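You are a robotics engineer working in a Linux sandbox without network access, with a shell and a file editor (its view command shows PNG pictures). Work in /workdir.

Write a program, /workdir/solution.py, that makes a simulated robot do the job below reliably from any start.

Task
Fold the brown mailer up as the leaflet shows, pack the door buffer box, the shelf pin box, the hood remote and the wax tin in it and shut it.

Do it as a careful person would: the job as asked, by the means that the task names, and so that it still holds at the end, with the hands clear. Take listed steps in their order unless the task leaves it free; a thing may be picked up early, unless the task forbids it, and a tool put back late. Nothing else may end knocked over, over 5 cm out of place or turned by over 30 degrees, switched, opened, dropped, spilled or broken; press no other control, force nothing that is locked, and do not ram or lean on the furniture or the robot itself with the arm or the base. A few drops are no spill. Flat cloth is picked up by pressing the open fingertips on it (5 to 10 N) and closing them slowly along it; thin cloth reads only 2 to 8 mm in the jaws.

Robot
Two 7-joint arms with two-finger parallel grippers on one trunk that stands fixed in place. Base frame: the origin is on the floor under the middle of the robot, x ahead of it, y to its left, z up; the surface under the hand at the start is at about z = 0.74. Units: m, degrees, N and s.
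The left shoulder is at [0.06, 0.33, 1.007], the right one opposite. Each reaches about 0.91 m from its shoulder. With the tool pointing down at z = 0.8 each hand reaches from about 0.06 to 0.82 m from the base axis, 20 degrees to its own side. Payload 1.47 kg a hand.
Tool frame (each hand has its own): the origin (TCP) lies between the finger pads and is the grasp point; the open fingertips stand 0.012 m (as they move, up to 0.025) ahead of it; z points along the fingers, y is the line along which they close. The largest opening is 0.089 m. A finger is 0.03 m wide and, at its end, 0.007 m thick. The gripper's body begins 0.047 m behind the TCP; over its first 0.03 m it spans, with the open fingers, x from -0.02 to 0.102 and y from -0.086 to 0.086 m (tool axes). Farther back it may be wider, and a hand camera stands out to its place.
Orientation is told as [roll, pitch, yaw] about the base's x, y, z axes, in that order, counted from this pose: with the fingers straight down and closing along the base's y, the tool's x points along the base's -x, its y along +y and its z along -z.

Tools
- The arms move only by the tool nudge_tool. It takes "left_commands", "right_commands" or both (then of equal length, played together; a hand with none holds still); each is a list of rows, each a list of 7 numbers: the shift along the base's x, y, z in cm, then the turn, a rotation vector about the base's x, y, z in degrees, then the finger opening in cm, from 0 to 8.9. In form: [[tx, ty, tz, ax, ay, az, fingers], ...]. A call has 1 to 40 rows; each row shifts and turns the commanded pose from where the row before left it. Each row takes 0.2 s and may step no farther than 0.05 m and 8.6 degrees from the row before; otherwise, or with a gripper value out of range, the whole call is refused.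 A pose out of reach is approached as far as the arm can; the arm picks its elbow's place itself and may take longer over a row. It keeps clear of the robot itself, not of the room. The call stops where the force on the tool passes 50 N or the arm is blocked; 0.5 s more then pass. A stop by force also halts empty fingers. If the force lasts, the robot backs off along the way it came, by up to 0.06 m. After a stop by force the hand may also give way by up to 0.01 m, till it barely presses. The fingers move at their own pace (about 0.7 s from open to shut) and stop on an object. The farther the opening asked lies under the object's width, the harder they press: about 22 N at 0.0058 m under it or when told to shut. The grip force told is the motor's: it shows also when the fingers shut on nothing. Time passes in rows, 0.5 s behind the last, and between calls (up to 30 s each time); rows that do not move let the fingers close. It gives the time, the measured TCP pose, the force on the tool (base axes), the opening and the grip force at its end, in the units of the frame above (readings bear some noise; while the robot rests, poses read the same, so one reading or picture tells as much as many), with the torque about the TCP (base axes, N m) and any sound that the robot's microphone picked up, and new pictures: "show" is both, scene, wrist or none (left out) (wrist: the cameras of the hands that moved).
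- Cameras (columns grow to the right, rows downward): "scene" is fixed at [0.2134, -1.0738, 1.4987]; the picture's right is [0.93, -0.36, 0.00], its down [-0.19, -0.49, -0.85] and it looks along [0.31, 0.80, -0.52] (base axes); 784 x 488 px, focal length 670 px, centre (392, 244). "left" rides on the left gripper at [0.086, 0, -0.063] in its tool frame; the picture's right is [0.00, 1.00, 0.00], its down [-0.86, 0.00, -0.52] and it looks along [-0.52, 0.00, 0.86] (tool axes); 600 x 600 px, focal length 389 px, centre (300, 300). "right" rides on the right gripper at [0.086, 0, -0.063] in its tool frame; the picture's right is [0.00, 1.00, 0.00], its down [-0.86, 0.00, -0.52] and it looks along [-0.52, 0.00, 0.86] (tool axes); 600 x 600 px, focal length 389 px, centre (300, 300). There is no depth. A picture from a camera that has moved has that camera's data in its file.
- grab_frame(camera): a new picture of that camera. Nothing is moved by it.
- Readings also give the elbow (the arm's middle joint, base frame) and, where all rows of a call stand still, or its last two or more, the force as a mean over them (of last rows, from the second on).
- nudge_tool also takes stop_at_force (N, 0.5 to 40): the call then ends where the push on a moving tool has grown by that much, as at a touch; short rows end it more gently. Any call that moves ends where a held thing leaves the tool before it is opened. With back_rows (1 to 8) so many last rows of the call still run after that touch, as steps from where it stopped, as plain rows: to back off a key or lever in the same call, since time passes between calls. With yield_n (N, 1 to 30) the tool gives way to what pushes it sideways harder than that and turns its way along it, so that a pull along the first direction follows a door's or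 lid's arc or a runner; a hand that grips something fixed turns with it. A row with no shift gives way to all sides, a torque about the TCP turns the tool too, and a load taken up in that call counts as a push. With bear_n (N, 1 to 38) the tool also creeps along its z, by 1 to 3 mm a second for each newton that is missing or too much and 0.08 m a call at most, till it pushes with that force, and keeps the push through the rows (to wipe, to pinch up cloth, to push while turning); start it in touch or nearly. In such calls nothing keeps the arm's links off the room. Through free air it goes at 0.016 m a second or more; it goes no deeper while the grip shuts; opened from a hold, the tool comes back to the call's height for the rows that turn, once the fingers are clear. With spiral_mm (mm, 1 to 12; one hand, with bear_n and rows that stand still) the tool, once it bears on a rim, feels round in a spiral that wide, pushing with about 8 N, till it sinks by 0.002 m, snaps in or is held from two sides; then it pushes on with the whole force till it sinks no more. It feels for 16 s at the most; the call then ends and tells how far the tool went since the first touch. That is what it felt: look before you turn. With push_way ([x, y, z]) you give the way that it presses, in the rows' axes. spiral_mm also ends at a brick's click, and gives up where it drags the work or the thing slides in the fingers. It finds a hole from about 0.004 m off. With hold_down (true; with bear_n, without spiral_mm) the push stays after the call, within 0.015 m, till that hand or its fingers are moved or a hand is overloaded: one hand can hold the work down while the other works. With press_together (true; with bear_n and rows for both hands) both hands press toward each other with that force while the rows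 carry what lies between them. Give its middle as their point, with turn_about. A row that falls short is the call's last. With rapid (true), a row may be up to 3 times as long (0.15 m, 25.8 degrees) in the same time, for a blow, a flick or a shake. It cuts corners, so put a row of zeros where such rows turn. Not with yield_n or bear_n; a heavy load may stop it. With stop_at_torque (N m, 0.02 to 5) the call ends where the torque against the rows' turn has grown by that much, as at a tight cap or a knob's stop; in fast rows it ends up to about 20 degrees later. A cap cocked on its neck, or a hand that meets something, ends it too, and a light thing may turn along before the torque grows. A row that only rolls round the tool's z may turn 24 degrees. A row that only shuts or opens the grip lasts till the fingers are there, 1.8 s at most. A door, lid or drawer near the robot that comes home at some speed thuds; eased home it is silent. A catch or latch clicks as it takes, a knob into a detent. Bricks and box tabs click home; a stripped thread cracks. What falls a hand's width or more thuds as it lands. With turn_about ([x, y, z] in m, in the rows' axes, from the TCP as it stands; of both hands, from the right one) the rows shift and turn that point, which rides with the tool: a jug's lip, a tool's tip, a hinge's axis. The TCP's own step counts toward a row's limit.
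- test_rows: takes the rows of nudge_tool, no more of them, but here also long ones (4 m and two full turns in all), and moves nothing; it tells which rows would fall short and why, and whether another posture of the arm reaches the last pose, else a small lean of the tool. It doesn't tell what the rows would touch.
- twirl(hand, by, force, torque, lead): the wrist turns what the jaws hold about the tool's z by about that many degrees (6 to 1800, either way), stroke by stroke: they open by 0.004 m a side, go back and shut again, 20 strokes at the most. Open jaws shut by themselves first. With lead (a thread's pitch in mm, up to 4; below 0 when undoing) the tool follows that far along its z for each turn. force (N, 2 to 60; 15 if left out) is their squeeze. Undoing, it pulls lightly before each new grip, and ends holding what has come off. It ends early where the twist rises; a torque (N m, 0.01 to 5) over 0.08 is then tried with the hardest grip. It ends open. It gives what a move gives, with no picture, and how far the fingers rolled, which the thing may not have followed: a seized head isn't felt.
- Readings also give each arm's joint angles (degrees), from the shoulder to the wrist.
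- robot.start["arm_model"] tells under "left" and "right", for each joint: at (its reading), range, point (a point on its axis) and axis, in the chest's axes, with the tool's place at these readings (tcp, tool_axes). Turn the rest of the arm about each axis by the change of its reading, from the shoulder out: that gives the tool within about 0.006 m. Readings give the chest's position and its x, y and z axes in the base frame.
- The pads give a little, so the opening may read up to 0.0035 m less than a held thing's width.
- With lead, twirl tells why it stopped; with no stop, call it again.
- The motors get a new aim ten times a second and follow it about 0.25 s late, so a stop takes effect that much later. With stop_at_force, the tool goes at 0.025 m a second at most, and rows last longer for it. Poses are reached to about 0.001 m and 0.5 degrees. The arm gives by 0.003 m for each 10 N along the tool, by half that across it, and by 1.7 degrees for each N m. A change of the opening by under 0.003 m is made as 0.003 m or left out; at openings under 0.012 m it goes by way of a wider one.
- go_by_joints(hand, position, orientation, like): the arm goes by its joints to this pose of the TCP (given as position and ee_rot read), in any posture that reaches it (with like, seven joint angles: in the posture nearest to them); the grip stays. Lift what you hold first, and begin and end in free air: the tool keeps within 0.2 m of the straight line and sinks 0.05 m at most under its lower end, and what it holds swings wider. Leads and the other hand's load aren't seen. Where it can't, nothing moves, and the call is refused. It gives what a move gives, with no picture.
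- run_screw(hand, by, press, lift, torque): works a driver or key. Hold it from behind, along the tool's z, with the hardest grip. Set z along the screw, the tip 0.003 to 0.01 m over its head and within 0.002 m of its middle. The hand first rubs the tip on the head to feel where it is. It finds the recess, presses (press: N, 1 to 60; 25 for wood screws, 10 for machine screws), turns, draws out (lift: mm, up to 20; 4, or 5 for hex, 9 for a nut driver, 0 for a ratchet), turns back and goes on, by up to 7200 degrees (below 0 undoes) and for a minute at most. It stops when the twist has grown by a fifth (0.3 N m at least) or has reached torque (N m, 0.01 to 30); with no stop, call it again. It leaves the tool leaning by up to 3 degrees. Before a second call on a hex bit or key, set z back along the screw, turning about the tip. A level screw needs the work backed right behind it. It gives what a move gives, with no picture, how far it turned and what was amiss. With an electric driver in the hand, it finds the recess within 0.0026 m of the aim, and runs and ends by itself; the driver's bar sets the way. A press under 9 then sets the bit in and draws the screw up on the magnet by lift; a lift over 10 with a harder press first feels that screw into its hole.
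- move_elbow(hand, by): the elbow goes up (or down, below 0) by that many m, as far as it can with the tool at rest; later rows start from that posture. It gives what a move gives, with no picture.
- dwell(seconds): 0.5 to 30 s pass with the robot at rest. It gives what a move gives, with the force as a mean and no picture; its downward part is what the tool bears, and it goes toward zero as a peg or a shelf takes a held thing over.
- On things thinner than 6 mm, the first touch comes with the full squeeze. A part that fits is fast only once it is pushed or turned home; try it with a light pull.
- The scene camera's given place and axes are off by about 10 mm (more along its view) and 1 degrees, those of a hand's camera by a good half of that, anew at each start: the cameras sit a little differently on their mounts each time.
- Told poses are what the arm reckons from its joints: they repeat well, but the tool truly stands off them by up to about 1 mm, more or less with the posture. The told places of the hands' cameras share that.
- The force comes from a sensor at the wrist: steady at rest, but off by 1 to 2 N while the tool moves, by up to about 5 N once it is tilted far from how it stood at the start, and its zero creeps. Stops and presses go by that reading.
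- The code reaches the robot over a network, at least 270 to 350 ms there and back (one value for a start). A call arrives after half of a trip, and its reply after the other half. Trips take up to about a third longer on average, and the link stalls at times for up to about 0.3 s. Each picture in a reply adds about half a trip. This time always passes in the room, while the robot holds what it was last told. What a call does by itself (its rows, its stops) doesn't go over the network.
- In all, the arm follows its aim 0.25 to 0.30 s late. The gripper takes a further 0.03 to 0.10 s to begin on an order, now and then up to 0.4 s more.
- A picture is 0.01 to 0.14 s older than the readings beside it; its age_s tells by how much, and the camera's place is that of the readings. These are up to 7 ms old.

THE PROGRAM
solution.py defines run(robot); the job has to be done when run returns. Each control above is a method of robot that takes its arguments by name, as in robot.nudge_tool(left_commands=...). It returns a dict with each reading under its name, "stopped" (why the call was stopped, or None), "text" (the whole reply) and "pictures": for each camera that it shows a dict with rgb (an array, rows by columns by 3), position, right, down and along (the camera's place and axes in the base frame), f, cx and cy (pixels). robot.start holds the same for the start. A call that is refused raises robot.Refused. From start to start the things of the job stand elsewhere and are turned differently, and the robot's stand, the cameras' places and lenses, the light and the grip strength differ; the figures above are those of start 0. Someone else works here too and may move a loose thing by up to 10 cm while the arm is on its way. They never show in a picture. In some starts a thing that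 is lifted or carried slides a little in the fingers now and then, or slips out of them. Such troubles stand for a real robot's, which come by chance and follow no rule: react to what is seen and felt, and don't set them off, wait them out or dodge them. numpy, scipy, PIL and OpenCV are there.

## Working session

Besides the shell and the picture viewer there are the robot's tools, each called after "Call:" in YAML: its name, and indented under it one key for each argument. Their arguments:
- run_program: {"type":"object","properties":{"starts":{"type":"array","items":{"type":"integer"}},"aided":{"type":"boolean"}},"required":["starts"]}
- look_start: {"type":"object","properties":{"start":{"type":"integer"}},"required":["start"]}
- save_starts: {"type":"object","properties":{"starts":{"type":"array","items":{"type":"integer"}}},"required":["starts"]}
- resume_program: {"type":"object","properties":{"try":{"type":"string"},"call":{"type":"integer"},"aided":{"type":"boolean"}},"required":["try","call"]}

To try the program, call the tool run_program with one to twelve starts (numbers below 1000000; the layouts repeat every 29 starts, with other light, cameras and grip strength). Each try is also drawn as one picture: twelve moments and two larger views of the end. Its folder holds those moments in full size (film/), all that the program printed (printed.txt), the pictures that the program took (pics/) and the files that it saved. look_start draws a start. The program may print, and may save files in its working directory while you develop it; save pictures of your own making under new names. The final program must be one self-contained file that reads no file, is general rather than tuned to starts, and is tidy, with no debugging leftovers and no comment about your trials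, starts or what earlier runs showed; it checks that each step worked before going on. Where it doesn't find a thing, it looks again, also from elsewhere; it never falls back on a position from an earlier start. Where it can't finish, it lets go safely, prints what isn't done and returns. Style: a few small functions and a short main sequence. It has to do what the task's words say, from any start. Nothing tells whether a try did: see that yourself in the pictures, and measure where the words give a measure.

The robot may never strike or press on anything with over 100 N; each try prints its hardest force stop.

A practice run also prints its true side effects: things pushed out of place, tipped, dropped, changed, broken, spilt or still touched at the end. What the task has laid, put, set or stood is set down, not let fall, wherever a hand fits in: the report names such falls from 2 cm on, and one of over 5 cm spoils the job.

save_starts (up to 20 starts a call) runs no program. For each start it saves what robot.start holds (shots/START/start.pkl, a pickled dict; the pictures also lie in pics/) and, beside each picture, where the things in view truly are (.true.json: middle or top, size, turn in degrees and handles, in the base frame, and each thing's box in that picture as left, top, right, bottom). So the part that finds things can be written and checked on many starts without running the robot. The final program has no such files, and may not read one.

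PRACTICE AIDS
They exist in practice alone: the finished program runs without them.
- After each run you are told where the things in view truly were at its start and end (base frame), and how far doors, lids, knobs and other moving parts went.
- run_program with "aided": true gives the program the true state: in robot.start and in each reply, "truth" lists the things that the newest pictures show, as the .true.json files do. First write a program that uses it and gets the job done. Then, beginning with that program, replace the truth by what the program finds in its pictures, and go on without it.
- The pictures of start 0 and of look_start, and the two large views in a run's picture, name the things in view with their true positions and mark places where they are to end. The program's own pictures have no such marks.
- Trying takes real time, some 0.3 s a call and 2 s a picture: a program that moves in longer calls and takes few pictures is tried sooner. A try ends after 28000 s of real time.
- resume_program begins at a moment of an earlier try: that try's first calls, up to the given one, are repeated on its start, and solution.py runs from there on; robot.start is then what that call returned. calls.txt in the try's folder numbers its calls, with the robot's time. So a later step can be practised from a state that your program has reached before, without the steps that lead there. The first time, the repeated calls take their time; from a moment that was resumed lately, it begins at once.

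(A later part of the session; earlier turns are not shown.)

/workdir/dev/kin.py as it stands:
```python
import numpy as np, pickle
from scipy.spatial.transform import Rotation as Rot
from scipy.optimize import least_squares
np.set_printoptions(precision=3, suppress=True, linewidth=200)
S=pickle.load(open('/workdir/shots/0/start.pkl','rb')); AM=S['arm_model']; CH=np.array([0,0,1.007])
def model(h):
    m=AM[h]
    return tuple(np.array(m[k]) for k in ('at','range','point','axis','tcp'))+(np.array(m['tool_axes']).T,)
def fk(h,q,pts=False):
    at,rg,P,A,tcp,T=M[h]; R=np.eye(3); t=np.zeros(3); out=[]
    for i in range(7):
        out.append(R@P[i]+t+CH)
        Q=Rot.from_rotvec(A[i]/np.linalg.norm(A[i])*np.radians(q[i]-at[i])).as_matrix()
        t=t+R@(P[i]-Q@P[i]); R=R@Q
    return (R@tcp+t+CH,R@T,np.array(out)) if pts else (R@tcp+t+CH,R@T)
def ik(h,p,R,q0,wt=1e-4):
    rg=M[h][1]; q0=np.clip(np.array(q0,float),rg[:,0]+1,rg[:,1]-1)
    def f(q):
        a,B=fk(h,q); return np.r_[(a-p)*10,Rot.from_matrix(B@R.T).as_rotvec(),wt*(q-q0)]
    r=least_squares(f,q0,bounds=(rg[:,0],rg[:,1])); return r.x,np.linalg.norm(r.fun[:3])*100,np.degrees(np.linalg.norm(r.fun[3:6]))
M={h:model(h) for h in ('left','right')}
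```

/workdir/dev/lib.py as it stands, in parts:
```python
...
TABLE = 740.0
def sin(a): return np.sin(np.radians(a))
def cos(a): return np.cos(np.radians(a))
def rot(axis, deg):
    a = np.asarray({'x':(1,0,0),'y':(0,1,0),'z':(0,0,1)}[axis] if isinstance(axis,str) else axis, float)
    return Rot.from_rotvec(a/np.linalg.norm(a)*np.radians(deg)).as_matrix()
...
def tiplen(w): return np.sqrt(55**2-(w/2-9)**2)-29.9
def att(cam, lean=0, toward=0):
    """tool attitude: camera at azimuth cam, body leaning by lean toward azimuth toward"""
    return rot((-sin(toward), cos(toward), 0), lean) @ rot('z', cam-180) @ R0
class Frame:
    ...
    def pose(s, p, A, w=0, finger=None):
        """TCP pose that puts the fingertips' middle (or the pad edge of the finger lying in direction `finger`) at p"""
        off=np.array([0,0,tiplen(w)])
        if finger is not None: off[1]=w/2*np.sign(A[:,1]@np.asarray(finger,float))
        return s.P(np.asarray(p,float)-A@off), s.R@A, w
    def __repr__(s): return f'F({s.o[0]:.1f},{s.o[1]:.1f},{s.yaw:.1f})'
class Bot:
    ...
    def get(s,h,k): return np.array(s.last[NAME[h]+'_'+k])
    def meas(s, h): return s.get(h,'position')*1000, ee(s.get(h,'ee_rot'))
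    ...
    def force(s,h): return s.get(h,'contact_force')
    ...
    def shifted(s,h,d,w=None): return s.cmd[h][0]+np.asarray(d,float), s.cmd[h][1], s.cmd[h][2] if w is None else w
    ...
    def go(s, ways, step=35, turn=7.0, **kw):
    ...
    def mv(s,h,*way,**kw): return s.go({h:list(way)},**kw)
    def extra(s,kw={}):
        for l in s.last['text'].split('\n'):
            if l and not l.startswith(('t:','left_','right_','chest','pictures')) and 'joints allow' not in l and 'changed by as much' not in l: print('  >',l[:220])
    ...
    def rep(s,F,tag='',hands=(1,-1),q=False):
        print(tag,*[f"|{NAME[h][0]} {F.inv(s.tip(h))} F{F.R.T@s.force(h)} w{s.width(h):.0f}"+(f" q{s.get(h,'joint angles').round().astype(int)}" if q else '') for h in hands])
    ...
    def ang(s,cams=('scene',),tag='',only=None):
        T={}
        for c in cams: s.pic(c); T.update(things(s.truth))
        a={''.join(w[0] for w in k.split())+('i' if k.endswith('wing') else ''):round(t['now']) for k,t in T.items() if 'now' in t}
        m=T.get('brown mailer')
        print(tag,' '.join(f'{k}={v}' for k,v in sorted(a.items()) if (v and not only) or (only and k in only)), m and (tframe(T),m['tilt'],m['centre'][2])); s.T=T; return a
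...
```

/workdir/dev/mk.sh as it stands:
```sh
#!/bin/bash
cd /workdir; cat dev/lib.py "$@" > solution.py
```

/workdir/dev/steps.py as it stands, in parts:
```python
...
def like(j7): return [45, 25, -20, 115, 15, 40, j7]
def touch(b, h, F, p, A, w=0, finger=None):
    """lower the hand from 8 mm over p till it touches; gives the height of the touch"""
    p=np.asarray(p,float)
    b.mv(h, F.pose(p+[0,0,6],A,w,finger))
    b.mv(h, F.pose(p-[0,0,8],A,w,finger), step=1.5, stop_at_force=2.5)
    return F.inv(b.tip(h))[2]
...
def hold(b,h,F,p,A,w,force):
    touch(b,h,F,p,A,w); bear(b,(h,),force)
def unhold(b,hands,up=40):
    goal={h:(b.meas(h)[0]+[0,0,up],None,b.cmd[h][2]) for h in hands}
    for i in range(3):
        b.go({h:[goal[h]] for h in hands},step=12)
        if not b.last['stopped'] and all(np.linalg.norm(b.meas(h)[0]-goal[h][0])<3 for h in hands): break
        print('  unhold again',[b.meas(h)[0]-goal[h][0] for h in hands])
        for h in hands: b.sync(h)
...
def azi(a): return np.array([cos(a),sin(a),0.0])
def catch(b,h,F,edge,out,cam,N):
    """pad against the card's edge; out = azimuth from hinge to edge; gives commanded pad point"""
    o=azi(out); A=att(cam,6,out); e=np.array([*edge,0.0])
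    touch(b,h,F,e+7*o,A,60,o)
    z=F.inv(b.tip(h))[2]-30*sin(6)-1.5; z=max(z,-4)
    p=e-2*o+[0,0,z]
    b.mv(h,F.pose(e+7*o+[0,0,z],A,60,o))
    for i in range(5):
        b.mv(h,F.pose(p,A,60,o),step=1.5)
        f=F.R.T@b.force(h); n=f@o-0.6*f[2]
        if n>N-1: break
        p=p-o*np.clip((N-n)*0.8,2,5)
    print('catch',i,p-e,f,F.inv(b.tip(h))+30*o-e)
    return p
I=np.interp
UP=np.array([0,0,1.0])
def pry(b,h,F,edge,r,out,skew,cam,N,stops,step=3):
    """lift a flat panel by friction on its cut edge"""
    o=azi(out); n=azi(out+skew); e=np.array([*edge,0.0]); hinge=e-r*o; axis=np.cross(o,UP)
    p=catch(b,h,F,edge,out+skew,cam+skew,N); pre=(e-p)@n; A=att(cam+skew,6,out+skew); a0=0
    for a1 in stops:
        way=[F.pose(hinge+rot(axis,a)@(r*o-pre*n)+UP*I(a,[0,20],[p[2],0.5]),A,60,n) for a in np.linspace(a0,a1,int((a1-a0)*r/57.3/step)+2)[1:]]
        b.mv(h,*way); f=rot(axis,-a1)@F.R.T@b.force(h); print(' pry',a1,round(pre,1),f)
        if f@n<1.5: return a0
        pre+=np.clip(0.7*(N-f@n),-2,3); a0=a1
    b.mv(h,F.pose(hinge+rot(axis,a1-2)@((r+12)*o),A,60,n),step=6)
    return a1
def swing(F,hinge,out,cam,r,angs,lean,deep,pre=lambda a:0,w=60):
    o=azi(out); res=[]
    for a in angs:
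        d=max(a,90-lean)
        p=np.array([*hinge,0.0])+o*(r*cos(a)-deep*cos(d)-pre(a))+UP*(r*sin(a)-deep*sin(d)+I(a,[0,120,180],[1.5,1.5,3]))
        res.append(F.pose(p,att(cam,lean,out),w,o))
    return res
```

View /workdir/dev/v.png

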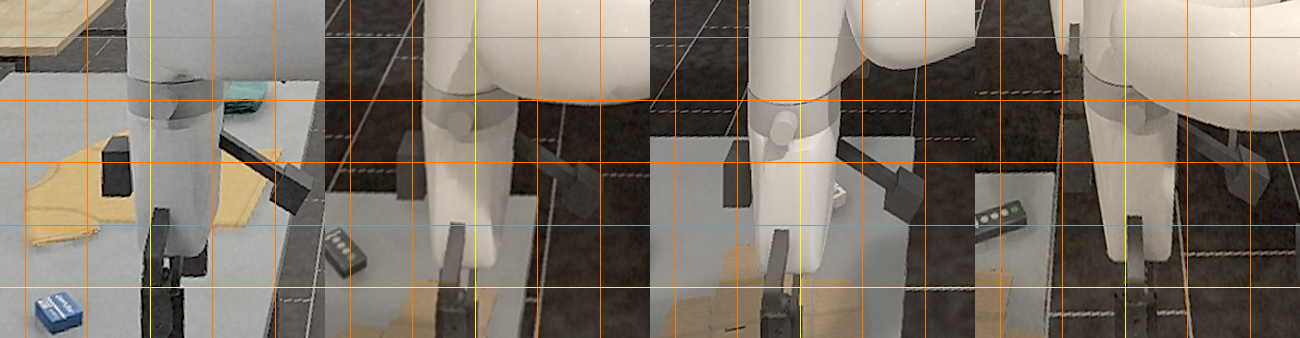

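```bash
cd /workdir
cat > dev/clear.py <<'E'
import numpy as np, cv2
from scipy.spatial import cKDTree
from lib import *
def mir(P,s): return [(u,s*v) for u,v in P]
PAN={'base':(None,(0,0),(1,0),[(-59,-98.3),(59,-98.3),(59,98.3),(-59,98.3)]),
 'fw':('base',(-59,0),(-1,0),[(-59,-95),(-121,-95),(-121,95),(-59,95)]),
 'bw':('base',(59,0),(1,0),[(59,-95),(122,-95),(122,95),(59,95)]),
 'l':('bw',(122,0),(1,0),[(122,-87),(237,-87),(237,87),(122,87)]),
 'tf':('l',(237,0),(1,0),[(237,-82.5),(275,-82.5),(289,-77),(295,-62),(295,62),(289,77),(275,82.5),(237,82.5)])}
for n,s in (('l',1),('r',-1)):
    E=[(61,95),(119,95),(117,125),(104,149.5),(61,149.5)]
    PAN[n+'fe']=('fw',(0,s*95),(0,s),mir([(-u,v) for u,v in E],s)); PAN[n+'be']=('bw',(0,s*95),(0,s),mir(E,s))
    PAN[n+'wi']=('l',(0,s*86.5),(0,s),mir([(124,86.5),(128,106),(139,124),(156,137),(175,141.5),(213,141.5),(231,86.5)],s))
    PAN[n+'ow']=('base',(0,s*98.3),(0,s),mir([(-60,98.3),(60,98.3),(60,161.4),(-60,161.4)],s))
    PAN[n+'wt']=(n+'ow',(0,s*161.4),(0,s),mir([(-57,161.4),(57,161.4),(57,168.1),(-57,168.1)],s))
    PAN[n+'iw']=(n+'wt',(0,s*168.1),(0,s),mir([(-56.5,168.1),(56.5,168.1),(53.5,229),(-53.5,229)],s))
def fill(poly,d=2.5):
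    P=np.array(poly,'f4'); lo,hi=P.min(0),P.max(0)
    g=[(u,v) for u in np.arange(lo[0],hi[0],d) for v in np.arange(lo[1],hi[1],d) if cv2.pointPolygonTest(P,(float(u),float(v)),False)>=0]
    for a,b in zip(P,np.roll(P,1,0)): g+=list(np.linspace(a,b,int(np.linalg.norm(a-b)/1.5)+2))
    return np.c_[np.array(g),np.full(len(g),1.5)]
PTS={k:fill(v[3]) for k,v in PAN.items()}
def place(ang):
    T={}
    for k,(par,h,o,_) in PAN.items():
        R,t=T[par] if par else (np.eye(3),np.zeros(3)); h=np.array([*h,1.5]); Q=rot(np.cross([*o,0],[0,0,1]),ang.get(k,0))
        T[k]=(R@Q,t+R@(h-Q@h))
    return T
def panels(ang): return {k:PTS[k]@R.T+t for k,(R,t) in place(ang).items()}
def loft(secs,d=4):
    out=[]
    for (z0,*a),(z1,*b) in zip(secs,secs[1:]):
        for t in np.linspace(0,1,int(abs(z1-z0)/d)+2):
            x0,x1,y0,y1=np.array(a)*(1-t)+np.array(b)*t; z=z0+(z1-z0)*t
            xs=np.linspace(x0,x1,int(abs(x1-x0)/d)+2); ys=np.linspace(y0,y1,int(abs(y1-y0)/d)+2)
            out+=[(x,y,z) for x in xs for y in ys if t in(0,1) or x in(x0,x1) or y in(y0,y1)]
    return np.array(out)
def tube(a,b,r,d=5):
    a,b=np.array(a,float),np.array(b,float); n=(b-a)/np.linalg.norm(b-a); u=np.cross(n,[.3,1,.1]); u/=np.linalg.norm(u); v=np.cross(n,u)
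    return np.array([p+r*(u*np.cos(t)+v*np.sin(t)) for p in np.linspace(a,b,int(np.linalg.norm(b-a)/d)+2) for t in np.arange(0,6.28,d/r)])
cam=loft([(-14,-15,15,-16,16),(14,-15,15,-16,16)])@rot('y',-31).T+[89,0,-68]
FIX={'body':np.r_[loft([(-47,-20,20,-46,46),(-77,-24,24,-50,50),(-125,-36,36,-45,45)],6),tube((0,0,-125),(0,0,-270),39,8)],'block':loft([(-85,-59,-35,-16,16),(-127,-59,-35,-16,16)],6),'cam':np.r_[cam,tube((35,0,-122),(85,0,-78),6)]}
from functools import lru_cache
@lru_cache(None)
def hand(w):
    z=tiplen(w); h=w/2; H=dict(FIX)
    for n,s in (('+',1),('-',-1)):
        H['tip'+n]=loft([(z,-15,15,h,h+7),(z-17,-15,15,h,h+7),(z-25,-15,15,h,h+12)],2.5)*[1,s,1]
        H['fin'+n]=np.r_[loft([(z-25,-15,15,h,h+12),(z-40,-15,15,h,h+20),(z-61,-15,15,h+5,h+34),(z-68,-15,15,h+5,h+33)]),tube((0,h+27,z-61),(0,35,-91),8)]*[1,s,1]
    return H
Z=Frame(0,0,0,0)
def hpts(pose): return {k:P@pose[1].T+pose[0] for k,P in hand(round(pose[2])).items()}
def clear(pose,ang,lim=8,skip=()):
    H=hpts(pose); out={}
    for k,P in panels(ang).items():
        if k in skip: continue
        T=cKDTree(P)
        for n,Q in H.items():
            d=T.query(Q,distance_upper_bound=lim+2)[0].min()-1.5
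            if d<lim: out[n+'/'+k]=round(d)
    for n,Q in H.items():
        if Q[:,2].min()<(lim if n[:3]!='tip' else 0)+(18 if n[:3] not in('tip','fin') else 0): out[n+'/z']=round(Q[:,2].min())
    return out
def apart(a,b):
    A=np.vstack(list(hpts(a).values())); B=np.vstack(list(hpts(b).values())); return round(cKDTree(A).query(B[::3])[0].min())
E
cat > /tmp/t.py <<'E'
import sys; sys.path.insert(0,'/workdir/dev')
from clear import *
exec(open('/workdir/dev/steps.py').read())
for hp,name in ((Z.pose((-20,45,3),att(90),60),'base hold'),(Z.pose((-25,55,3),att(90,15,135),50),'leaned'),(Z.pose((0,200,3),att(90,12,90),70),'flap')):
    for a in (60,70,80,90,120,150,165):
        pp=swing(Z,(59,-107),0,-90,169,[a+6],6,16)[0]
        print(name,a,clear(hp,dict(bw=a,l=10),skip=('base','liw')),apart(hp,pp), clear(pp,dict(bw=a,l=10)) if name=='flap' else '')
        if a>=90 and name!='flap': break
E
python /tmp/t.py
```

```text
base hold 60 {'tip-/fw': 1} 101 
base hold 70 {'tip-/fw': 1} 86 
base hold 80 {'tip-/fw': 1} 69 
base hold 90 {'tip-/fw': 1} 58 
leaned 60 {'tip-/fw': 0, 'tip-/z': -6} 145 
leaned 70 {'tip-/fw': 0, 'tip-/z': -6} 132 
leaned 80 {'tip-/fw': 0, 'tip-/z': -6} 121 
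leaned 90 {'tip-/fw': 0, 'tip-/z': -6} 115 
flap 60 {'tip+/z': 0, 'tip-/z': 0} 251 {'tip-/l': 4, 'fin-/l': 4, 'body/tf': 5, 'tip-/rwi': -1, 'fin-/rwi': 6}
flap 70 {'tip+/z': 0, 'tip-/z': 0} 248 {'tip-/l': 4, 'fin-/l': 4, 'body/tf': 5, 'tip-/rwi': -1, 'fin-/rwi': 6}
flap 80 {'tip+/z': 0, 'tip-/z': 0} 246 {'tip-/l': 4, 'fin-/l': 4, 'body/tf': 5, 'tip-/rwi': -1, 'fin-/rwi': 7}
flap 90 {'tip+/z': 0, 'tip-/z': 0} 244 {'tip-/l': 4, 'fin-/l': 7, 'body/tf': 6, 'tip-/rwi': 0}
flap 120 {'tip+/z': 0, 'tip-/z': 0} 234 {'tip-/l': 4, 'tip-/rwi': 0}
flap 150 {'tip+/z': 0, 'tip-/z': 0} 229 {'tip-/l': 4, 'tip-/rwi': 0}
flap 165 {'tip+/z': 0, 'tip-/z': 0} 227 {'tip-/l': 4, 'tip-/rwi': 0}
```

```bash
cd /workdir; cat >> dev/steps.py <<'E'
def against(F,p,n,A):
    """closed fingertips beside the card's mid-plane point p, just touching it from the side n"""
    return F.pose(p+n*(1.5+15*abs(A[:,0]@n)+7*abs(A[:,1]@n)),A)
def front_push(F,angs,v,lean=lambda a:I(a,[0,90,165],[35,30,15])):
    res=[]
    for a in angs:
        l=lean(a); A=att(-90,l,180); rad=np.array([-cos(a),0,sin(a)]); n=np.array([-sin(a),0,-cos(a)]); H=np.array([-59,v,1.5])
        if a<90-l: res.append(F.pose(H+62*rad+1.5*n+A[:,2]*12+7*np.array([-cos(l),0,-sin(l)]),A))
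        else: res.append(against(F,H+I(a,[55,130],[50,46])*rad,n,A))
    return res
def ear_push(F,s,end,angs):
    res=[]
    for a in angs:
        rad=np.array([-end*sin(a),s*cos(a),0]); n=np.array([end*cos(a),s*sin(a),0])
        if end>0:
            A=att(s*I(a,[15,110],[0,90]),I(a,[20,70,110,160],[38,25,20,33]),s*I(a,[10,70,130],[90,150,180])); r=I(a,[20,70],[40,44]); z=I(a,[20,70],[18,14])
        else:
            A=att(-s*max(a,0)); r=44; z=10
        res.append(against(F,np.array([59*end,95*s,z])+r*rad,n,A))
    return res
E
cat > /tmp/t.py <<'E'
import sys; sys.path.insert(0,'/workdir/dev')
from clear import *
exec(open('/workdir/dev/steps.py').read())
H1=Z.pose((-8,50,3),att(90,12,90),56); H2=Z.pose((0,203,3),att(90,12,90),76)
for a in (0,30,54,56,75,90,120,150,165):
    p=front_push(Z,[a],-45)[0]; q=front_push(Z,[a],35)[0]
    print('fw',a,apart(H1,p),clear(H1,dict(fw=a,bw=39),skip=('base',)) if a<90 else '',apart(H2,q),clear(q,dict(fw=a,bw=95)))
for a in (-10,0,15,30,50,70,90,110,130,150,165):
    print('be',a,clear(ear_push(Z,-1,1,[a])[0],dict(fw=90,bw=92,rbe=max(a,0))))
for a in (-10,0,30,60,90,120,150,165):
    print('fe',a,clear(ear_push(Z,-1,-1,[a])[0],dict(fw=90,bw=92,rbe=90,rfe=max(a,0))))
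E
python /tmp/t.py
```

```text
fw 0 90 {'tip+/z': 0, 'tip-/z': 0} 146 {'tip+/fw': 6, 'tip-/fw': 0, 'body/z': 18, 'tip+/z': -18, 'fin+/z': 0, 'tip-/z': -14, 'fin-/z': 7}
fw 30 91 {'tip+/z': 0, 'tip-/z': 0} 147 {'tip+/fw': 7, 'tip-/fw': 0}
fw 54 81 {'tip+/z': 0, 'tip-/z': 0} 137 {'tip+/fw': 7, 'tip-/fw': 0}
fw 56 80 {'tip+/z': 0, 'tip-/z': 0} 136 {'tip+/fw': 7, 'tip-/fw': 0}
fw 75 67 {'fin-/fw': 3, 'tip+/z': 0, 'tip-/z': 0} 128 {'tip+/fw': 7, 'tip-/fw': 0}
fw 90 57  121 {'tip+/fw': 6, 'tip-/fw': 0}
fw 120 36  95 {'tip+/fw': 4, 'tip-/fw': 0}
fw 150 16  79 {'tip+/fw': 2, 'tip-/fw': 0}
fw 165 4  74 {'tip+/fw': 0, 'tip-/fw': 0}
be -10 {'tip+/rbe': 8, 'body/rwi': 6}
be 0 {'tip+/rbe': 1, 'fin+/rbe': 1, 'tip-/rbe': 1, 'fin-/rbe': 1, 'body/rwi': 3}
be 15 {'tip+/rbe': 2, 'fin+/rbe': 6, 'tip-/rbe': 1, 'fin-/rbe': 3, 'body/rwi': 6}
be 30 {'tip+/rbe': 2, 'fin+/rbe': 6, 'tip-/rbe': 1, 'fin-/rbe': 3, 'body/rwi': 4}
be 50 {'tip+/rbe': 2, 'fin+/rbe': 6, 'tip-/rbe': 1, 'fin-/rbe': 2, 'body/rwi': 3}
be 70 {'tip+/rbe': 2, 'fin+/rbe': 5, 'tip-/rbe': 0, 'fin-/rbe': 0, 'tip+/row': 7}
be 90 {'body/rfe': 1, 'tip+/rbe': 2, 'fin+/rbe': 6, 'tip-/rbe': 0, 'fin-/rbe': 2}
be 110 {'body/fw': 3, 'body/rfe': 4, 'tip+/rbe': 2, 'fin+/rbe': 6, 'tip-/rbe': 0, 'fin-/rbe': 2, 'tip+/row': 8}
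be 130 {'body/fw': 0, 'fin+/fw': 7, 'body/rfe': 0, 'tip+/rbe': 4, 'tip-/rbe': 0, 'fin-/rbe': 3}
be 150 {'tip+/base': 7, 'body/fw': 0, 'fin+/fw': 7, 'body/rfe': 8, 'tip+/rbe': 5, 'tip-/rbe': 0, 'fin-/rbe': 7}
be 165 {'tip+/base': 7, 'body/fw': 3, 'tip+/rbe': 6, 'tip-/rbe': 0}
fe -10 {}
fe 0 {'tip+/rfe': 0, 'fin+/rfe': 0, 'tip-/rfe': 0, 'fin-/rfe': 0, 'tip+/row': 7, 'tip-/row': 7}
fe 30 {'tip+/rfe': 0, 'fin+/rfe': 0, 'tip-/rfe': 0, 'fin-/rfe': 0, 'cam/rwi': 3, 'tip+/row': 7, 'tip-/row': 7}
fe 60 {'tip+/rfe': 0, 'fin+/rfe': 0, 'tip-/rfe': 0, 'fin-/rfe': 0, 'tip+/row': 7, 'tip-/row': 7}
fe 90 {'tip+/base': 7, 'tip-/base': 7, 'tip+/rfe': 0, 'fin+/rfe': 0, 'tip-/rfe': 0, 'fin-/rfe': 0, 'tip+/rbe': 5, 'fin+/rbe': 1, 'tip+/row': 7, 'tip-/row': 7}
fe 120 {'tip+/base': 7, 'tip-/base': 7, 'tip+/rfe': 0, 'fin+/rfe': 0, 'tip-/rfe': 0, 'fin-/rfe': 0, 'tip+/rbe': -1, 'fin+/rbe': -1, 'body/rwi': 8, 'tip+/row': 7, 'tip-/row': 7}
fe 150 {'tip+/base': 7, 'tip-/base': 7, 'fin-/fw': 7, 'tip+/rfe': 0, 'fin+/rfe': 0, 'tip-/rfe': 0, 'fin-/rfe': 0}
fe 165 {'tip+/base': 7, 'tip-/base': 7, 'fin-/fw': 4, 'tip+/rfe': 0, 'fin+/rfe': 0, 'tip-/rfe': 0, 'fin-/rfe': 0}
```

```bash
cd /workdir; cat > /tmp/t.py <<'E'
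import sys; sys.path.insert(0,'/workdir/dev')
from clear import *
exec(open('/workdir/dev/steps.py').read())
H=hand(0); HP=np.vstack([P[::2] for k,P in H.items() if k[:3]!='tip']); FP=np.vstack([P for k,P in H.items() if k[:3]!='tip' and k[:3]=='fin'])
for a in (0,20,45,70,90,115,140,165):
    P=panels(dict(fw=90,bw=93,rbe=a)); T=cKDTree(np.vstack([v for k,v in P.items() if k!='rbe'])); E=cKDTree(P['rbe'])
    rad=np.array([-sin(a),-cos(a),0]); n=np.array([cos(a),-sin(a),0]); res=[]
    for cam in {0:(0,20),20:(0,-20),45:(0,-30,-60),70:(-30,-60,-90)}.get(a,(-60,-90,-120)):
      for lean in (0,10,20,30,40,45):
        for tw in ((-90,-110,-130) if a<50 else (-120,-150,180,150)):
          for z in (14,22):
            A=att(cam,lean,tw); p=against(Z,np.array([59,-95,z])+40*rad,n,A)
            Q=HP@p[1].T+p[0]; d=T.query(Q,distance_upper_bound=25)[0].min()-1.5; e=E.query(FP@p[1].T+p[0])[0].min()-1.5
            res.append((round(min(d,24,Q[:,2].min()-3)),round(e),cam,lean,tw,z))
    res.sort(key=lambda r:-min(r[0],18)-min(r[1],2)*2+r[3]*0.02); print(a,res[:6])
E
python /tmp/t.py
```

```text
0 [(17, 1, 20, 45, -90, 22), (14, 2, 0, 45, -90, 14), (13, 2, 0, 45, -90, 22), (17, 0, 20, 45, -90, 14), (12, 0, 20, 40, -90, 14), (10, 1, 20, 40, -90, 22)]
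20 [(18, 7, 0, 45, -90, 14), (16, 7, 0, 45, -90, 22), (15, 9, -20, 45, -90, 14), (15, 2, -20, 45, -110, 14), (13, 9, -20, 45, -90, 22), (13, 2, -20, 45, -110, 22)]
45 [(19, 7, 0, 45, -110, 22), (23, 2, 0, 45, -130, 22), (18, 8, -30, 45, -110, 14), (18, 2, -30, 45, -130, 14), (19, 2, -30, 45, -130, 22), (20, 4, -60, 45, -130, 22)]
70 [(18, 9, -30, 40, -120, 14), (18, 11, -60, 40, -120, 14), (20, 10, -30, 45, -120, 14), (23, 11, -30, 45, -120, 22), (19, 2, -30, 45, -150, 22), (20, 12, -60, 45, -120, 22)]
90 [(16, 8, -120, 30, -120, 14), (15, 14, -90, 40, -120, 22), (14, 12, -120, 40, -120, 22), (13, 9, -120, 30, -120, 22), (12, 13, -60, 40, -120, 22), (11, 4, -90, 20, -150, 14)]
115 [(14, 4, -90, 20, -150, 22), (11, 3, -60, 20, -150, 22), (10, 6, -120, 20, -150, 22), (10, 2, -120, 20, 180, 22), (10, 10, -90, 30, -120, 14), (10, 10, -90, 30, -120, 22)]
140 [(12, 1, -90, 20, 180, 22), (10, 3, -120, 20, 180, 22), (9, 10, -90, 40, -120, 14), (8, 2, -90, 20, -150, 14), (8, 3, -90, 20, -150, 22), (8, 3, -120, 20, 180, 14)]
165 [(10, 6, -90, 30, 180, 14), (10, 6, -90, 30, 180, 22), (9, 9, -90, 40, -150, 22), (6, 4, -120, 30, 150, 14), (6, 4, -120, 30, 150, 22), (5, 7, -120, 30, 180, 22)]
```

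```bash
cd /workdir; python - <<'E'
s=open('dev/steps.py').read()
s=s[:s.index('def ear_push(')]
s+='''def ear_push(F,s,end,angs):
    res=[]; K=[20,45,70,90,115,140,165]
    for a in angs:
        rad=np.array([-end*sin(a),s*cos(a),0]); n=np.array([end*cos(a),s*sin(a),0])
        if end>0:
            A=att(s*I(a,K,[0,30,60,85,90,90,90]),I(a,K,[45,42,38,30,22,22,30]),s*I(a,K,[90,112,120,125,150,180,180])); r=40; z=20
        else:
            A=att(-s*max(a,0)); r=I(a,[40,80,125,150],[38,31,31,38]); z=10
        res.append(against(F,np.array([59*end,95*s,z])+r*rad,n,A))
    return res
def span(a,b,d=6): return np.linspace(a,b,int(abs(b-a)/d)+2)
def raised(pose,dz): return pose[0]+UP*dz,pose[1],pose[2]
def at_z(pose,z): return np.array([*pose[0][:2],TABLE+z]),pose[1],pose[2]
def flap_hold(b,h,F):
    A=att(h*90,12,h*90); b.mv(h,at_z(b.cmd[h],max(130,b.cmd[h][0][2]-TABLE)),at_z(F.pose((0,h*203,3),A,76),130)); hold(b,h,F,(0,h*203,6),A,76,24)
'''
s=s.replace("goal={h:(b.meas(h)[0]+[0,0,up],None,b.cmd[h][2]) for h in hands}","goal={h:(b.meas(h)[0]+[0,0,up],None,b.cmd[h][2]) for h in hands}")
open('dev/steps.py','w').write(s)
E
cat > dev/e.py <<'E'
def run(robot):
    b=Bot(robot); F=Frame(517,0,-0.5); A1=att(90,12,90)
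    b.go({1:[F.pose((-8,50,30),A1,56)],-1:[F.pose((232,-105,60),att(-90,6,0),60,(1,0,0))]})
    hold(b,1,F,(-8,50,6),A1,56,24)
    a=pry(b,-1,F,(225,-107),166,0,-18,-90,6,(10,25,44),step=4); A=b.ang((1,-1))
    if a<42: return
    def pts(angs,**k): return swing(F,(59,-107),0,-90,169,angs,6,16,**k)
    b.mv(-1,*pts([35,20,8],pre=lambda a:-12))
    b.mv(-1,*pts(span(8,82,3),pre=lambda a:I(a,[8,12,30,45],[0,3,3,0])),step=12); b.rep(F,82); b.ang((-1,),only=('bw','l','rlwi','tf'))
    b.mv(-1,*pts(span(75,30,8)),step=25); b.ang((1,-1))
    s0=front_push(F,[0],-45)[0]; s0=(s0[0]-F.R@[15,0,0],*s0[1:])
    b.mv(-1,at_z(b.cmd[-1],230),at_z(F.pose((0,-200,0),att(-90)),230),at_z(s0,100),s0); b.rep(F,'front',q=True)
    for a0,a1 in ((0,25),(28,75)):
        b.mv(-1,*front_push(F,span(a0,a1,4),-45)); b.rep(F,a1); b.ang((-1,),only=('fw',))
    b.mv(-1,*front_push(F,span(70,25,10),-45)); b.ang((1,-1))
    unhold(b,(1,)); flap_hold(b,1,F)
    s0=pts([32],pre=lambda a:-10)[0]
    b.mv(-1,b.shifted(-1,(-20,0,0)),at_z(b.cmd[-1],230),at_z(s0,230),s0)
    b.mv(-1,*pts(span(35,172,5))); b.rep(F,'over'); b.ang((1,),only=('bw','l','rlwi','tf','fw'))
    b.mv(-1,*pts(span(165,75,8)),step=25); b.ang((1,-1))
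    s0=front_push(F,[20],35)[0]; s0=(s0[0]-F.R@[15,0,0],*s0[1:])
    b.mv(-1,at_z(b.cmd[-1],290),at_z(F.pose((-60,-160,0),att(-90)),290),at_z(s0,130),s0)
    b.mv(-1,*front_push(F,span(20,165,5),35)); b.rep(F,'over'); b.ang((1,),only=('fw',))
    b.mv(-1,*front_push(F,span(160,75,10),35)); b.mv(-1,b.shifted(-1,(-20,0,60))); b.ang((1,-1))
E
dev/mk.sh dev/steps.py dev/e.py
```

```text
(no output)
```

Call:
resume_program:
  try: "runs/018_start9"
  call: 29
  aided: true

```text
start 9: the program ran to its end; ended at 153 s after 48 calls; force stops 0; side effects: wb box left inner is still touched; picture: runs/024_start9/film.png
truly, at the start (base frame, m): brown mailer middle [0.575, 0.005, 0.741], turned -93.0 degrees; door buffer box middle [0.558, -0.285, 0.748], turned -85.0 degrees; brown mailer inside top [0.579, 0.005, 0.743], turned -93.0 degrees; shelf pin box middle [0.52, 0.307, 0.749], turned -121.0 degrees; hood remote middle [0.719, -0.296, 0.748], turned -163.0 degrees; wax tin middle [0.716, 0.243, 0.749], turned 23.0 degrees; brown mailer right front ear middle [0.479, -0.111, 0.741], turned to -0.0 degrees (shut 90.0, open 0.0); brown mailer right inner wall middle [0.564, -0.194, 0.741], turned to 0.0 degrees (shut 90.0, open 0.0); brown mailer right wall top middle [0.566, -0.16, 0.741], turned to 0.0 degrees (shut 90.0, open 0.0); brown mailer left front ear middle [0.493, 0.131, 0.741], turned to -0.0 degrees (shut 90.0, open 0.0); brown mailer right outer wall middle [0.568, -0.125, 0.741], turned to -0.0 degrees (shut 90.0, open 0.0); brown mailer left inner wall middle [0.587, 0.204, 0.741], turned to 0.0 degrees (shut 90.0, open 0.0); brown mailer left wall top middle [0.585, 0.169, 0.741], turned to 0.0 degrees (shut 90.0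, open 0.0); brown mailer left outer wall middle [0.583, 0.135, 0.741], turned to -0.0 degrees (shut 90.0, open 0.0); brown mailer right back ear middle [0.657, -0.121, 0.741], turned to 0.0 degrees (shut 90.0, open 0.0); brown mailer front wall middle [0.485, 0.01, 0.741], turned to 0.0 degrees (shut 90.0, open 0.0)
truly, at the end (base frame, m): brown mailer middle [0.513, 0.001, 0.742], turned -91.0 degrees; door buffer box middle [0.558, -0.285, 0.748], turned -85.0 degrees; brown mailer inside top [0.517, 0.001, 0.743], turned -91.0 degrees; shelf pin box middle [0.52, 0.307, 0.749], turned -121.0 degrees; hood remote middle [0.719, -0.296, 0.748], turned -163.0 degrees; wax tin middle [0.716, 0.243, 0.749], turned 23.0 degrees; brown mailer left inner wall middle [0.518, 0.2, 0.741], turned to 0.0 degrees (shut 90.0, open 0.0); brown mailer left wall top middle [0.517, 0.166, 0.741], turned to -0.0 degrees (shut 90.0, open 0.0); brown mailer left outer wall middle [0.516, 0.131, 0.741], turned to -0.0 degrees (shut 90.0, open 0.0); brown mailer left back ear middle [0.605, 0.12, 0.745], turned to 0.0 degrees (shut 90.0, open 0.0); brown mailer left front ear middle [0.427, 0.124, 0.742], turned to 1.3 degrees (shut 90.0, open 0.0); brown mailer front wall middle [0.423, 0.003, 0.741], turned to -0.0 degrees (shut 90.0, open 0.0); brown mailer right front ear middle [0.421, -0.118, 0.742], turned to 0.4 degrees (shut 90.0, open 0.0); brown mailer left lid wing middle [0.695, 0.107, 0.756], turned to 0.0 degrees (shut 90.0, open 0.0); brown mailer back wall middle [0.604, -0.001, 0.746], turned to 7.5 degrees (shut 90.0, open 0.0); brown mailer right outer wall middle [0.51, -0.129, 0.742], turned to 0.5 degrees (shut 90.0, open 0.0)
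truly, parts that move: brown mailer right front ear turns from 90 (shut) to 0 (open) degrees: -0 at the start, -0 to 0.4 on the way, 0.4 at the end; brown mailer right inner wall turns from 90 (shut) to 0 (open) degrees: 0 at the start, 0 to 0 on the way, -0 at the end; brown mailer right wall top turns from 90 (shut) to 0 (open) degrees: 0 at the start, 0 to 0.1 on the way, 0 at the end; brown mailer left front ear turns from 90 (shut) to 0 (open) degrees: -0 at the start, -0 to 1.3 on the way, 1.3 at the end; brown mailer right outer wall turns from 90 (shut) to 0 (open) degrees: -0 at the start, -0 to 0.7 on the way, 0.5 at the end; brown mailer left inner wall turns from 90 (shut) to 0 (open) degrees: 0 at the start, 0 to 0 on the way, 0 at the end; brown mailer left wall top turns from 90 (shut) to 0 (open) degrees: 0 at the start, 0 to 0.1 on the way, -0 at the end; brown mailer left outer wall turns from 90 (shut) to 0 (open) degrees: -0 at the start, -0 to -0 on the way, -0 at the end
catch 1 [-6.5  2.1 -0.4] [ 6.5 -1.5  1. ] [-2.8  0.2  3.8]
 pry 10 6.8 [ 6.4 -1.4 -0.9]
 pry 25 6.5 [ 4.5 -2.  -1.9]
 pry 44 7.3 [ 6.2 -1.6 -2.1]
 bw=8 l=-2 rlwi=1 (F(516.0,0.0,-1.0), 0, 0.741)
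  > right hand out of reach, approached as far as the arm can: row 7 (row 7: joint 4 at its end (1 is at the shoulder); short by 0.01 m and 0.0 degrees)
OFF right 167.2 0.8 [ 18.2  88.8  -2.7  -3.9   4.2 100.8 109.7]
82 |l [-8.8 50.   5.2] F[-3.4  0.7 24.4] w59 |r [ 184.4 -107.9   55.3] F[ 4.3 -1.5  0.7] w61
 bw=18 l=3 rlwi=0 tf=0 (F(515.0,0.0,-1.0), 0, 0.741)
  > right hand out of reach, approached as far as the arm can: row 1 (row 1: joint 4 at its end (1 is at the shoulder); short by 0.022 m and 0.0 degrees)
OFF right 18.5 0.7 [ 18.2  88.3  -2.7  -3.5   4.2 101.1 109.6]
 bw=19 l=4 (F(515.0,0.0,-1.0), 0, 0.741)
  > right hand out of reach, approached as far as the arm can: row 4 (row 4: the arm is stretched; short by 0.021 m and 0.0 degrees)
OFF right 377.6 41.4 [ 18.6  63.1   0.   26.7   1.7  96.4 109.3]
front |l [-8.8 50.1  5.2] F[-3.3  0.7 24.2] w59 q[ 30  26   0 121  22  28  99] |r [ 179.7 -106.2  156.8] F[-0.1 -0.4 -0.1] w60 q[ 19  63   0  27   2  96 109]
25 |l [-9.3 50.   4.8] F[-2.3 -0.2 22.5] w58 |r [-115.3  -44.5   12. ] F[ 0.2 -0.2 -0.3] w0
 fw=0 (F(515.0,-1.0,-1.2), 0, 0.741)
75 |l [-9.  50.   4.7] F[-3.9  0.3 24.6] w59 |r [-79.8 -45.1  46.8] F[-0.1 -0.3 -0.2] w0
 fw=0 (F(515.0,-1.0,-1.2), 0, 0.741)
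 bw=7 lfe=1 row=1 (F(515.0,-1.0,-1.2), 0, 0.741)
  > stopped in row 4 (left hand): the held thing left the tool; the commanded pose is now the measured one
  unhold again [array([ -6.8,   4.2, -23.3])]
  > right hand out of reach, approached as far as the arm can: row 17 (row 17: joint 1 at its end (1 is at the shoulder); short by 0.019 m and 2.0 degrees)
OFF right 132.1 2.3 [175.1 -68.1 -93.   42.  -70.2 106.8 129.8]
over |l [ -1.2 202.8   4.9] F[-0.6 -2.2 23.1] w80 |r [-121.4 -107.    26.9] F[-0.2  0.1 -0.1] w60
 fw=0 (F(513.0,1.0,-1.2), 0, 0.742)
 bw=8 lfe=1 row=1 (F(513.0,1.0,-1.2), 0, 0.742)
  > right hand out of reach, approached as far as the arm can: row 16 (row 16: joint 7 at its end (1 is at the shoulder); short by 0.018 m and 2.0 degrees)
OFF right 138.4 6.7 [ 82.6  -4.6 -31.1 138.7 -43.3  35.8 175.6]
over |l [ -1.2 202.8   5. ] F[-2.2 -1.1 23.6] w80 |r [-13.7  36.7  15.6] F[-0.3 -0.3 -0.2] w0
 fw=0 (F(513.0,1.0,-1.2), 0, 0.742)
 bw=8 lfe=1 (F(513.0,1.0,-1.2), 0, 0.742)
```

```bash
cd /workdir; python - <<'E'
s=open('dev/lib.py').read()
s=s.replace("""        if finger is not None: off[1]=w/2*np.sign(A[:,1]@np.asarray(finger,float))
""","""        if finger is not None:
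            off[1]=w/2*np.sign(A[:,1]@np.asarray(finger,float)); off[0]=-15*np.clip(A[2,0]/0.15,-1,1)
""")
open('dev/lib.py','w').write(s)
s=open('dev/steps.py').read()
a=s.index('def catch('); b_=s.index('def against(')
new='''I=np.interp
UP=np.array([0,0,1.0])
def leaning(cam,vec): return att(cam,np.linalg.norm(vec),np.degrees(np.arctan2(vec[1],vec[0])))
def catch(b,h,F,e,n,A,N):
    """pad against the card's edge e with outward normal n; gives the commanded pad point"""
    touch(b,h,F,e+7*n,A,60,n)
    z=max(b.meas(h)[0][2]-F.pose(e,A,60,n)[0][2]-1.5,-4)
    p=e-2*n+[0,0,z]
    b.mv(h,F.pose(e+7*n+[0,0,z],A,60,n))
    for i in range(5):
        b.mv(h,F.pose(p,A,60,n),step=1.5)
        f=F.R.T@b.force(h); got=f@n-0.6*f[2]
        if got>N-1: break
        p=p-n*np.clip((N-got)*0.8,2,5)
    print('catch',i,p-e,f,F.R.T@(b.meas(h)[0]-F.pose(e,A,60,n)[0]))
    return p
def pry(b,h,F,edge,r,o,n,A,N,stops,step=4):
    """lift a flat panel by friction on its cut edge"""
    e=np.array([*edge,0.0]); hinge=e-r*o; axis=np.cross(o,UP)
    p=catch(b,h,F,e,n,A,N); pre=(e-p)@n; a0=0
    for a1 in stops:
        way=[F.pose(hinge+rot(axis,a)@(r*o-pre*n)+UP*I(a,[0,20],[p[2],0.5]),A,60,n) for a in np.linspace(a0,a1,int((a1-a0)*r/57.3/step)+2)[1:]]
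        b.mv(h,*way); f=rot(axis,-a1)@F.R.T@b.force(h); print(' pry',a1,round(pre,1),f)
        if f@n<1.5: return a0
        pre+=np.clip(0.7*(N-f@n),-2,3); a0=a1
    b.mv(h,F.pose(hinge+rot(axis,a1-4)@((r+10)*o),A,60,n),step=6)
    return a1
def back_push(F,angs,gap=None):
    res=[]
    for a in angs:
        A=att(-90,I(a,[60,130],[20,0]),-90); pre=I(a,[8,12,30,45],[0,3,3,0]) if gap is None else -gap; d=max(a,90); e=I(a,[8,25],[16,22])
        p=np.array([59+168*cos(a)-e*cos(d)-pre,I(a,[60,130],[-118,-107]),168*sin(a)-e*sin(d)+I(a,[120,180],[1.5,3])])
        res.append(F.pose(p,A,60,(1,0,0)))
    return res
'''
s=s[:a]+new+s[b_:]
open('dev/steps.py','w').write(s)
E
cat > /tmp/t.py <<'E'
import sys; sys.path.insert(0,'/workdir/dev')
from clear import *
from kin import ik,fk
exec(open('/workdir/dev/steps.py').read())
np.set_printoptions(precision=0)
F=Frame(540,0,0); q=like(100); n=azi(-18); A=leaning(-108,6*n+18*azi(-108))
def show(tag,p,ang):
    global q
    q,e1,e2=ik('right',(F.P(p[0]))/1000,p[1],q,3e-4); print(tag,q,round(e1),clear(p,ang,5))
for a in (0,20,44): show(a,Z.pose(np.array([59,-117,0.7])+rot('y',-a)@[163+(7 if a!=20 else 0),0,0],A,60,n),dict(bw=a))
for a in (8,20,35): show(a,back_push(Z,[a],10)[0],dict(bw=8))
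for a in (12,20,35,60,82,120,170): show(a,back_push(Z,[a])[0],dict(bw=a-5,l=9))
for x in (430,540):
  F=Frame(x,0,0); q=like(100)
  for a in (0,40,75): show(a,front_push(Z,[a],-45)[0],dict(fw=a,bw=40))
  for a in (30,90,165): show(a,front_push(Z,[a],35)[0],dict(fw=a,bw=90))
E
python /tmp/t.py
```

```text
0 [ 17.  64.  -9.  53.  30.  62. 108.] 0 {'tip+/rwi': 4, 'tip-/z': 0}
20 [ 19.  55.  -9.  61.  29.  63. 108.] 0 {'tip-/l': 4, 'tip-/rwi': -1}
44 [ 21.  43. -10.  72.  28.  64. 109.] 0 {'tip-/l': 4}
8 [15. 63. -5. 55. 28. 61. 89.] 0 {'tip+/l': 2, 'tip-/l': 4, 'tip+/rwi': -1}
20 [16. 57. -6. 59. 28. 62. 90.] 0 {}
35 [17. 49. -6. 68. 28. 61. 90.] 0 {}
12 [16. 57. -5. 63. 28. 58. 88.] 0 {'tip-/l': 4, 'tip+/rwi': 0, 'tip-/rwi': -1}
20 [16. 54. -6. 66. 28. 59. 89.] 0 {'tip-/l': 5, 'tip+/rwi': 4, 'tip-/rwi': -1}
35 [17. 46. -6. 73. 28. 59. 89.] 0 {'tip-/rwi': -1}
60 [20. 32. -7. 88. 27. 58. 90.] 0 {'tip-/rwi': 0}
82 [ 26.  21.  -8. 102.  19.  55.  97.] 0 {'tip-/l': 1, 'fin-/l': 3, 'tip-/rwi': 0}
120 [ 33.   8.  -7. 121.   5.  50. 113.] 0 {'tip-/l': 0, 'tip-/rwi': 0}
170 [ 37.  11.  -5. 138.   2.  32. 120.] 0 {'tip-/l': 4, 'tip-/rwi': 0}
0 [139.  41. -54. 157.  51.  -4. 131.] 0 {'tip-/fw': 0, 'body/z': 18, 'tip+/z': -18, 'fin+/z': 0, 'tip-/z': -14}
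40 [150.  39. -72. 158.  47.   6. 127.] 0 {'tip-/fw': 0}
75 [148.  37. -79. 156.  44.   9. 122.] 0 {'tip-/fw': 0}
30 [145.  49. -67. 144.  45.  15. 134.] 0 {'tip-/fw': 0}
90 [138.  44. -72. 140.  42.  19. 126.] 0 {'tip-/fw': 0}
165 [111.  41. -60. 127.  47.  30. 110.] 0 {'tip+/fw': 0, 'tip-/fw': 0}
0 [104.  37. -42. 147.  47. -12. 114.] 0 {'tip-/fw': 0, 'body/z': 18, 'tip+/z': -18, 'fin+/z': 0, 'tip-/z': -14}
40 [115.  34. -58. 146.  44.  -2. 112.] 0 {'tip-/fw': 0}
75 [113.  33. -63. 143.  41.   4. 109.] 0 {'tip-/fw': 0}
30 [118.  46. -58. 134.  43.   8. 122.] 0 {'tip-/fw': 0}
90 [111.  43. -61. 128.  39.  16. 116.] 0 {'tip-/fw': 0}
165 [ 87.  46. -50. 110.  42.  34. 105.] 0 {'tip+/fw': 0, 'tip-/fw': 0}
```

```bash
cd /workdir; python - <<'E'
s=open('dev/steps.py').read()
a=s.index('def front_push('); b_=s.index('def ear_push(')
new='''def front_push(F,angs,v,gap=None):
    res=[]; l=12; A=att(-90,l,180)
    for a in angs:
        rad=np.array([-cos(a),0,sin(a)]); n=np.array([-sin(a),0,-cos(a)]); H=np.array([-59,v,1.5]); pre=I(a,[0,4,20,45],[5,7,6,0]) if gap is None else -gap
        if a<90-l: res.append(F.pose(H+62*rad+1.5*n+A[:,2]*I(a,[0,60],[10,13])+7*np.array([-cos(l),0,-sin(l)])+[pre,0,0],A))
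        else: res.append(against(F,H+I(a,[78,130],[49,46])*rad,n,A))
    return res
'''
s=s[:a]+new+s[b_:]
s=s.replace("for l in s.last","for l in s.last")
open('dev/steps.py','w').write(s)
E
cat > dev/e.py <<'E'
def run(robot):
    b=Bot(robot); F=Frame(517,0,-0.5); A1=att(90,12,90); n=azi(-18); AW=leaning(-108,6*n+18*azi(-108))
    b.go({1:[F.pose((-8,50,30),A1,56)],-1:[F.pose((230,-119,40),AW,60,n)]})
    hold(b,1,F,(-8,50,6),A1,56,24)
    a=pry(b,-1,F,(221.5,-117),162.5,azi(0),n,AW,6,(10,25,44)); A=b.ang((1,-1))
    if a<42: return
    b.mv(-1,*back_push(F,[35,20,12],10))
    b.mv(-1,*back_push(F,span(12,82,3)),step=12); b.rep(F,82,q=True); b.ang((-1,),only=('bw','l','rlwi','tf'))
    b.mv(-1,*back_push(F,span(75,30,8)),step=25); b.ang((1,-1))
    s0=front_push(F,[0],-45,10)[0]
    b.mv(-1,b.shifted(-1,(0,-70,0)),at_z(F.pose((0,-200,0),att(-90)),130),at_z(s0,100),s0); b.rep(F,'front',q=True)
    for a0,a1 in ((0,2),(4,12),(15,25),(28,75)):
        b.mv(-1,*front_push(F,span(a0,a1,3),-45),step=4); b.rep(F,a1); b.ang((-1,),only=('fw',))
    b.mv(-1,*front_push(F,span(70,25,10),-45,5)); A=b.ang((1,-1))
    if A['fw']<20: return
    unhold(b,(1,)); flap_hold(b,1,F)
    s0=back_push(F,[32],10)[0]; s1=(s0[0]+F.R@[0,-70,0],*s0[1:])
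    b.mv(-1,b.shifted(-1,(-10,0,0)),at_z(b.cmd[-1],130),at_z(F.pose((0,-200,0),att(-90)),130),s1,s0)
    b.mv(-1,*back_push(F,span(35,172,5))); b.rep(F,'over'); b.ang((1,),only=('bw','l','rlwi','tf','fw'))
    b.mv(-1,*back_push(F,span(165,80,8)),step=25); b.ang((1,-1))
    s0=front_push(F,[20],35,10)[0]
    b.mv(-1,b.shifted(-1,(0,-100,0)),at_z(F.pose((-70,-200,0),att(-90)),160),at_z(s0,130),s0)
    b.mv(-1,*front_push(F,span(20,165,5),35)); b.rep(F,'over',q=True); b.ang((1,),only=('fw',))
    b.mv(-1,*front_push(F,span(160,80,10),35)); b.mv(-1,b.shifted(-1,(-20,0,60))); b.ang((1,-1))
E
dev/mk.sh dev/steps.py dev/e.py
```

```text
(no output)
```

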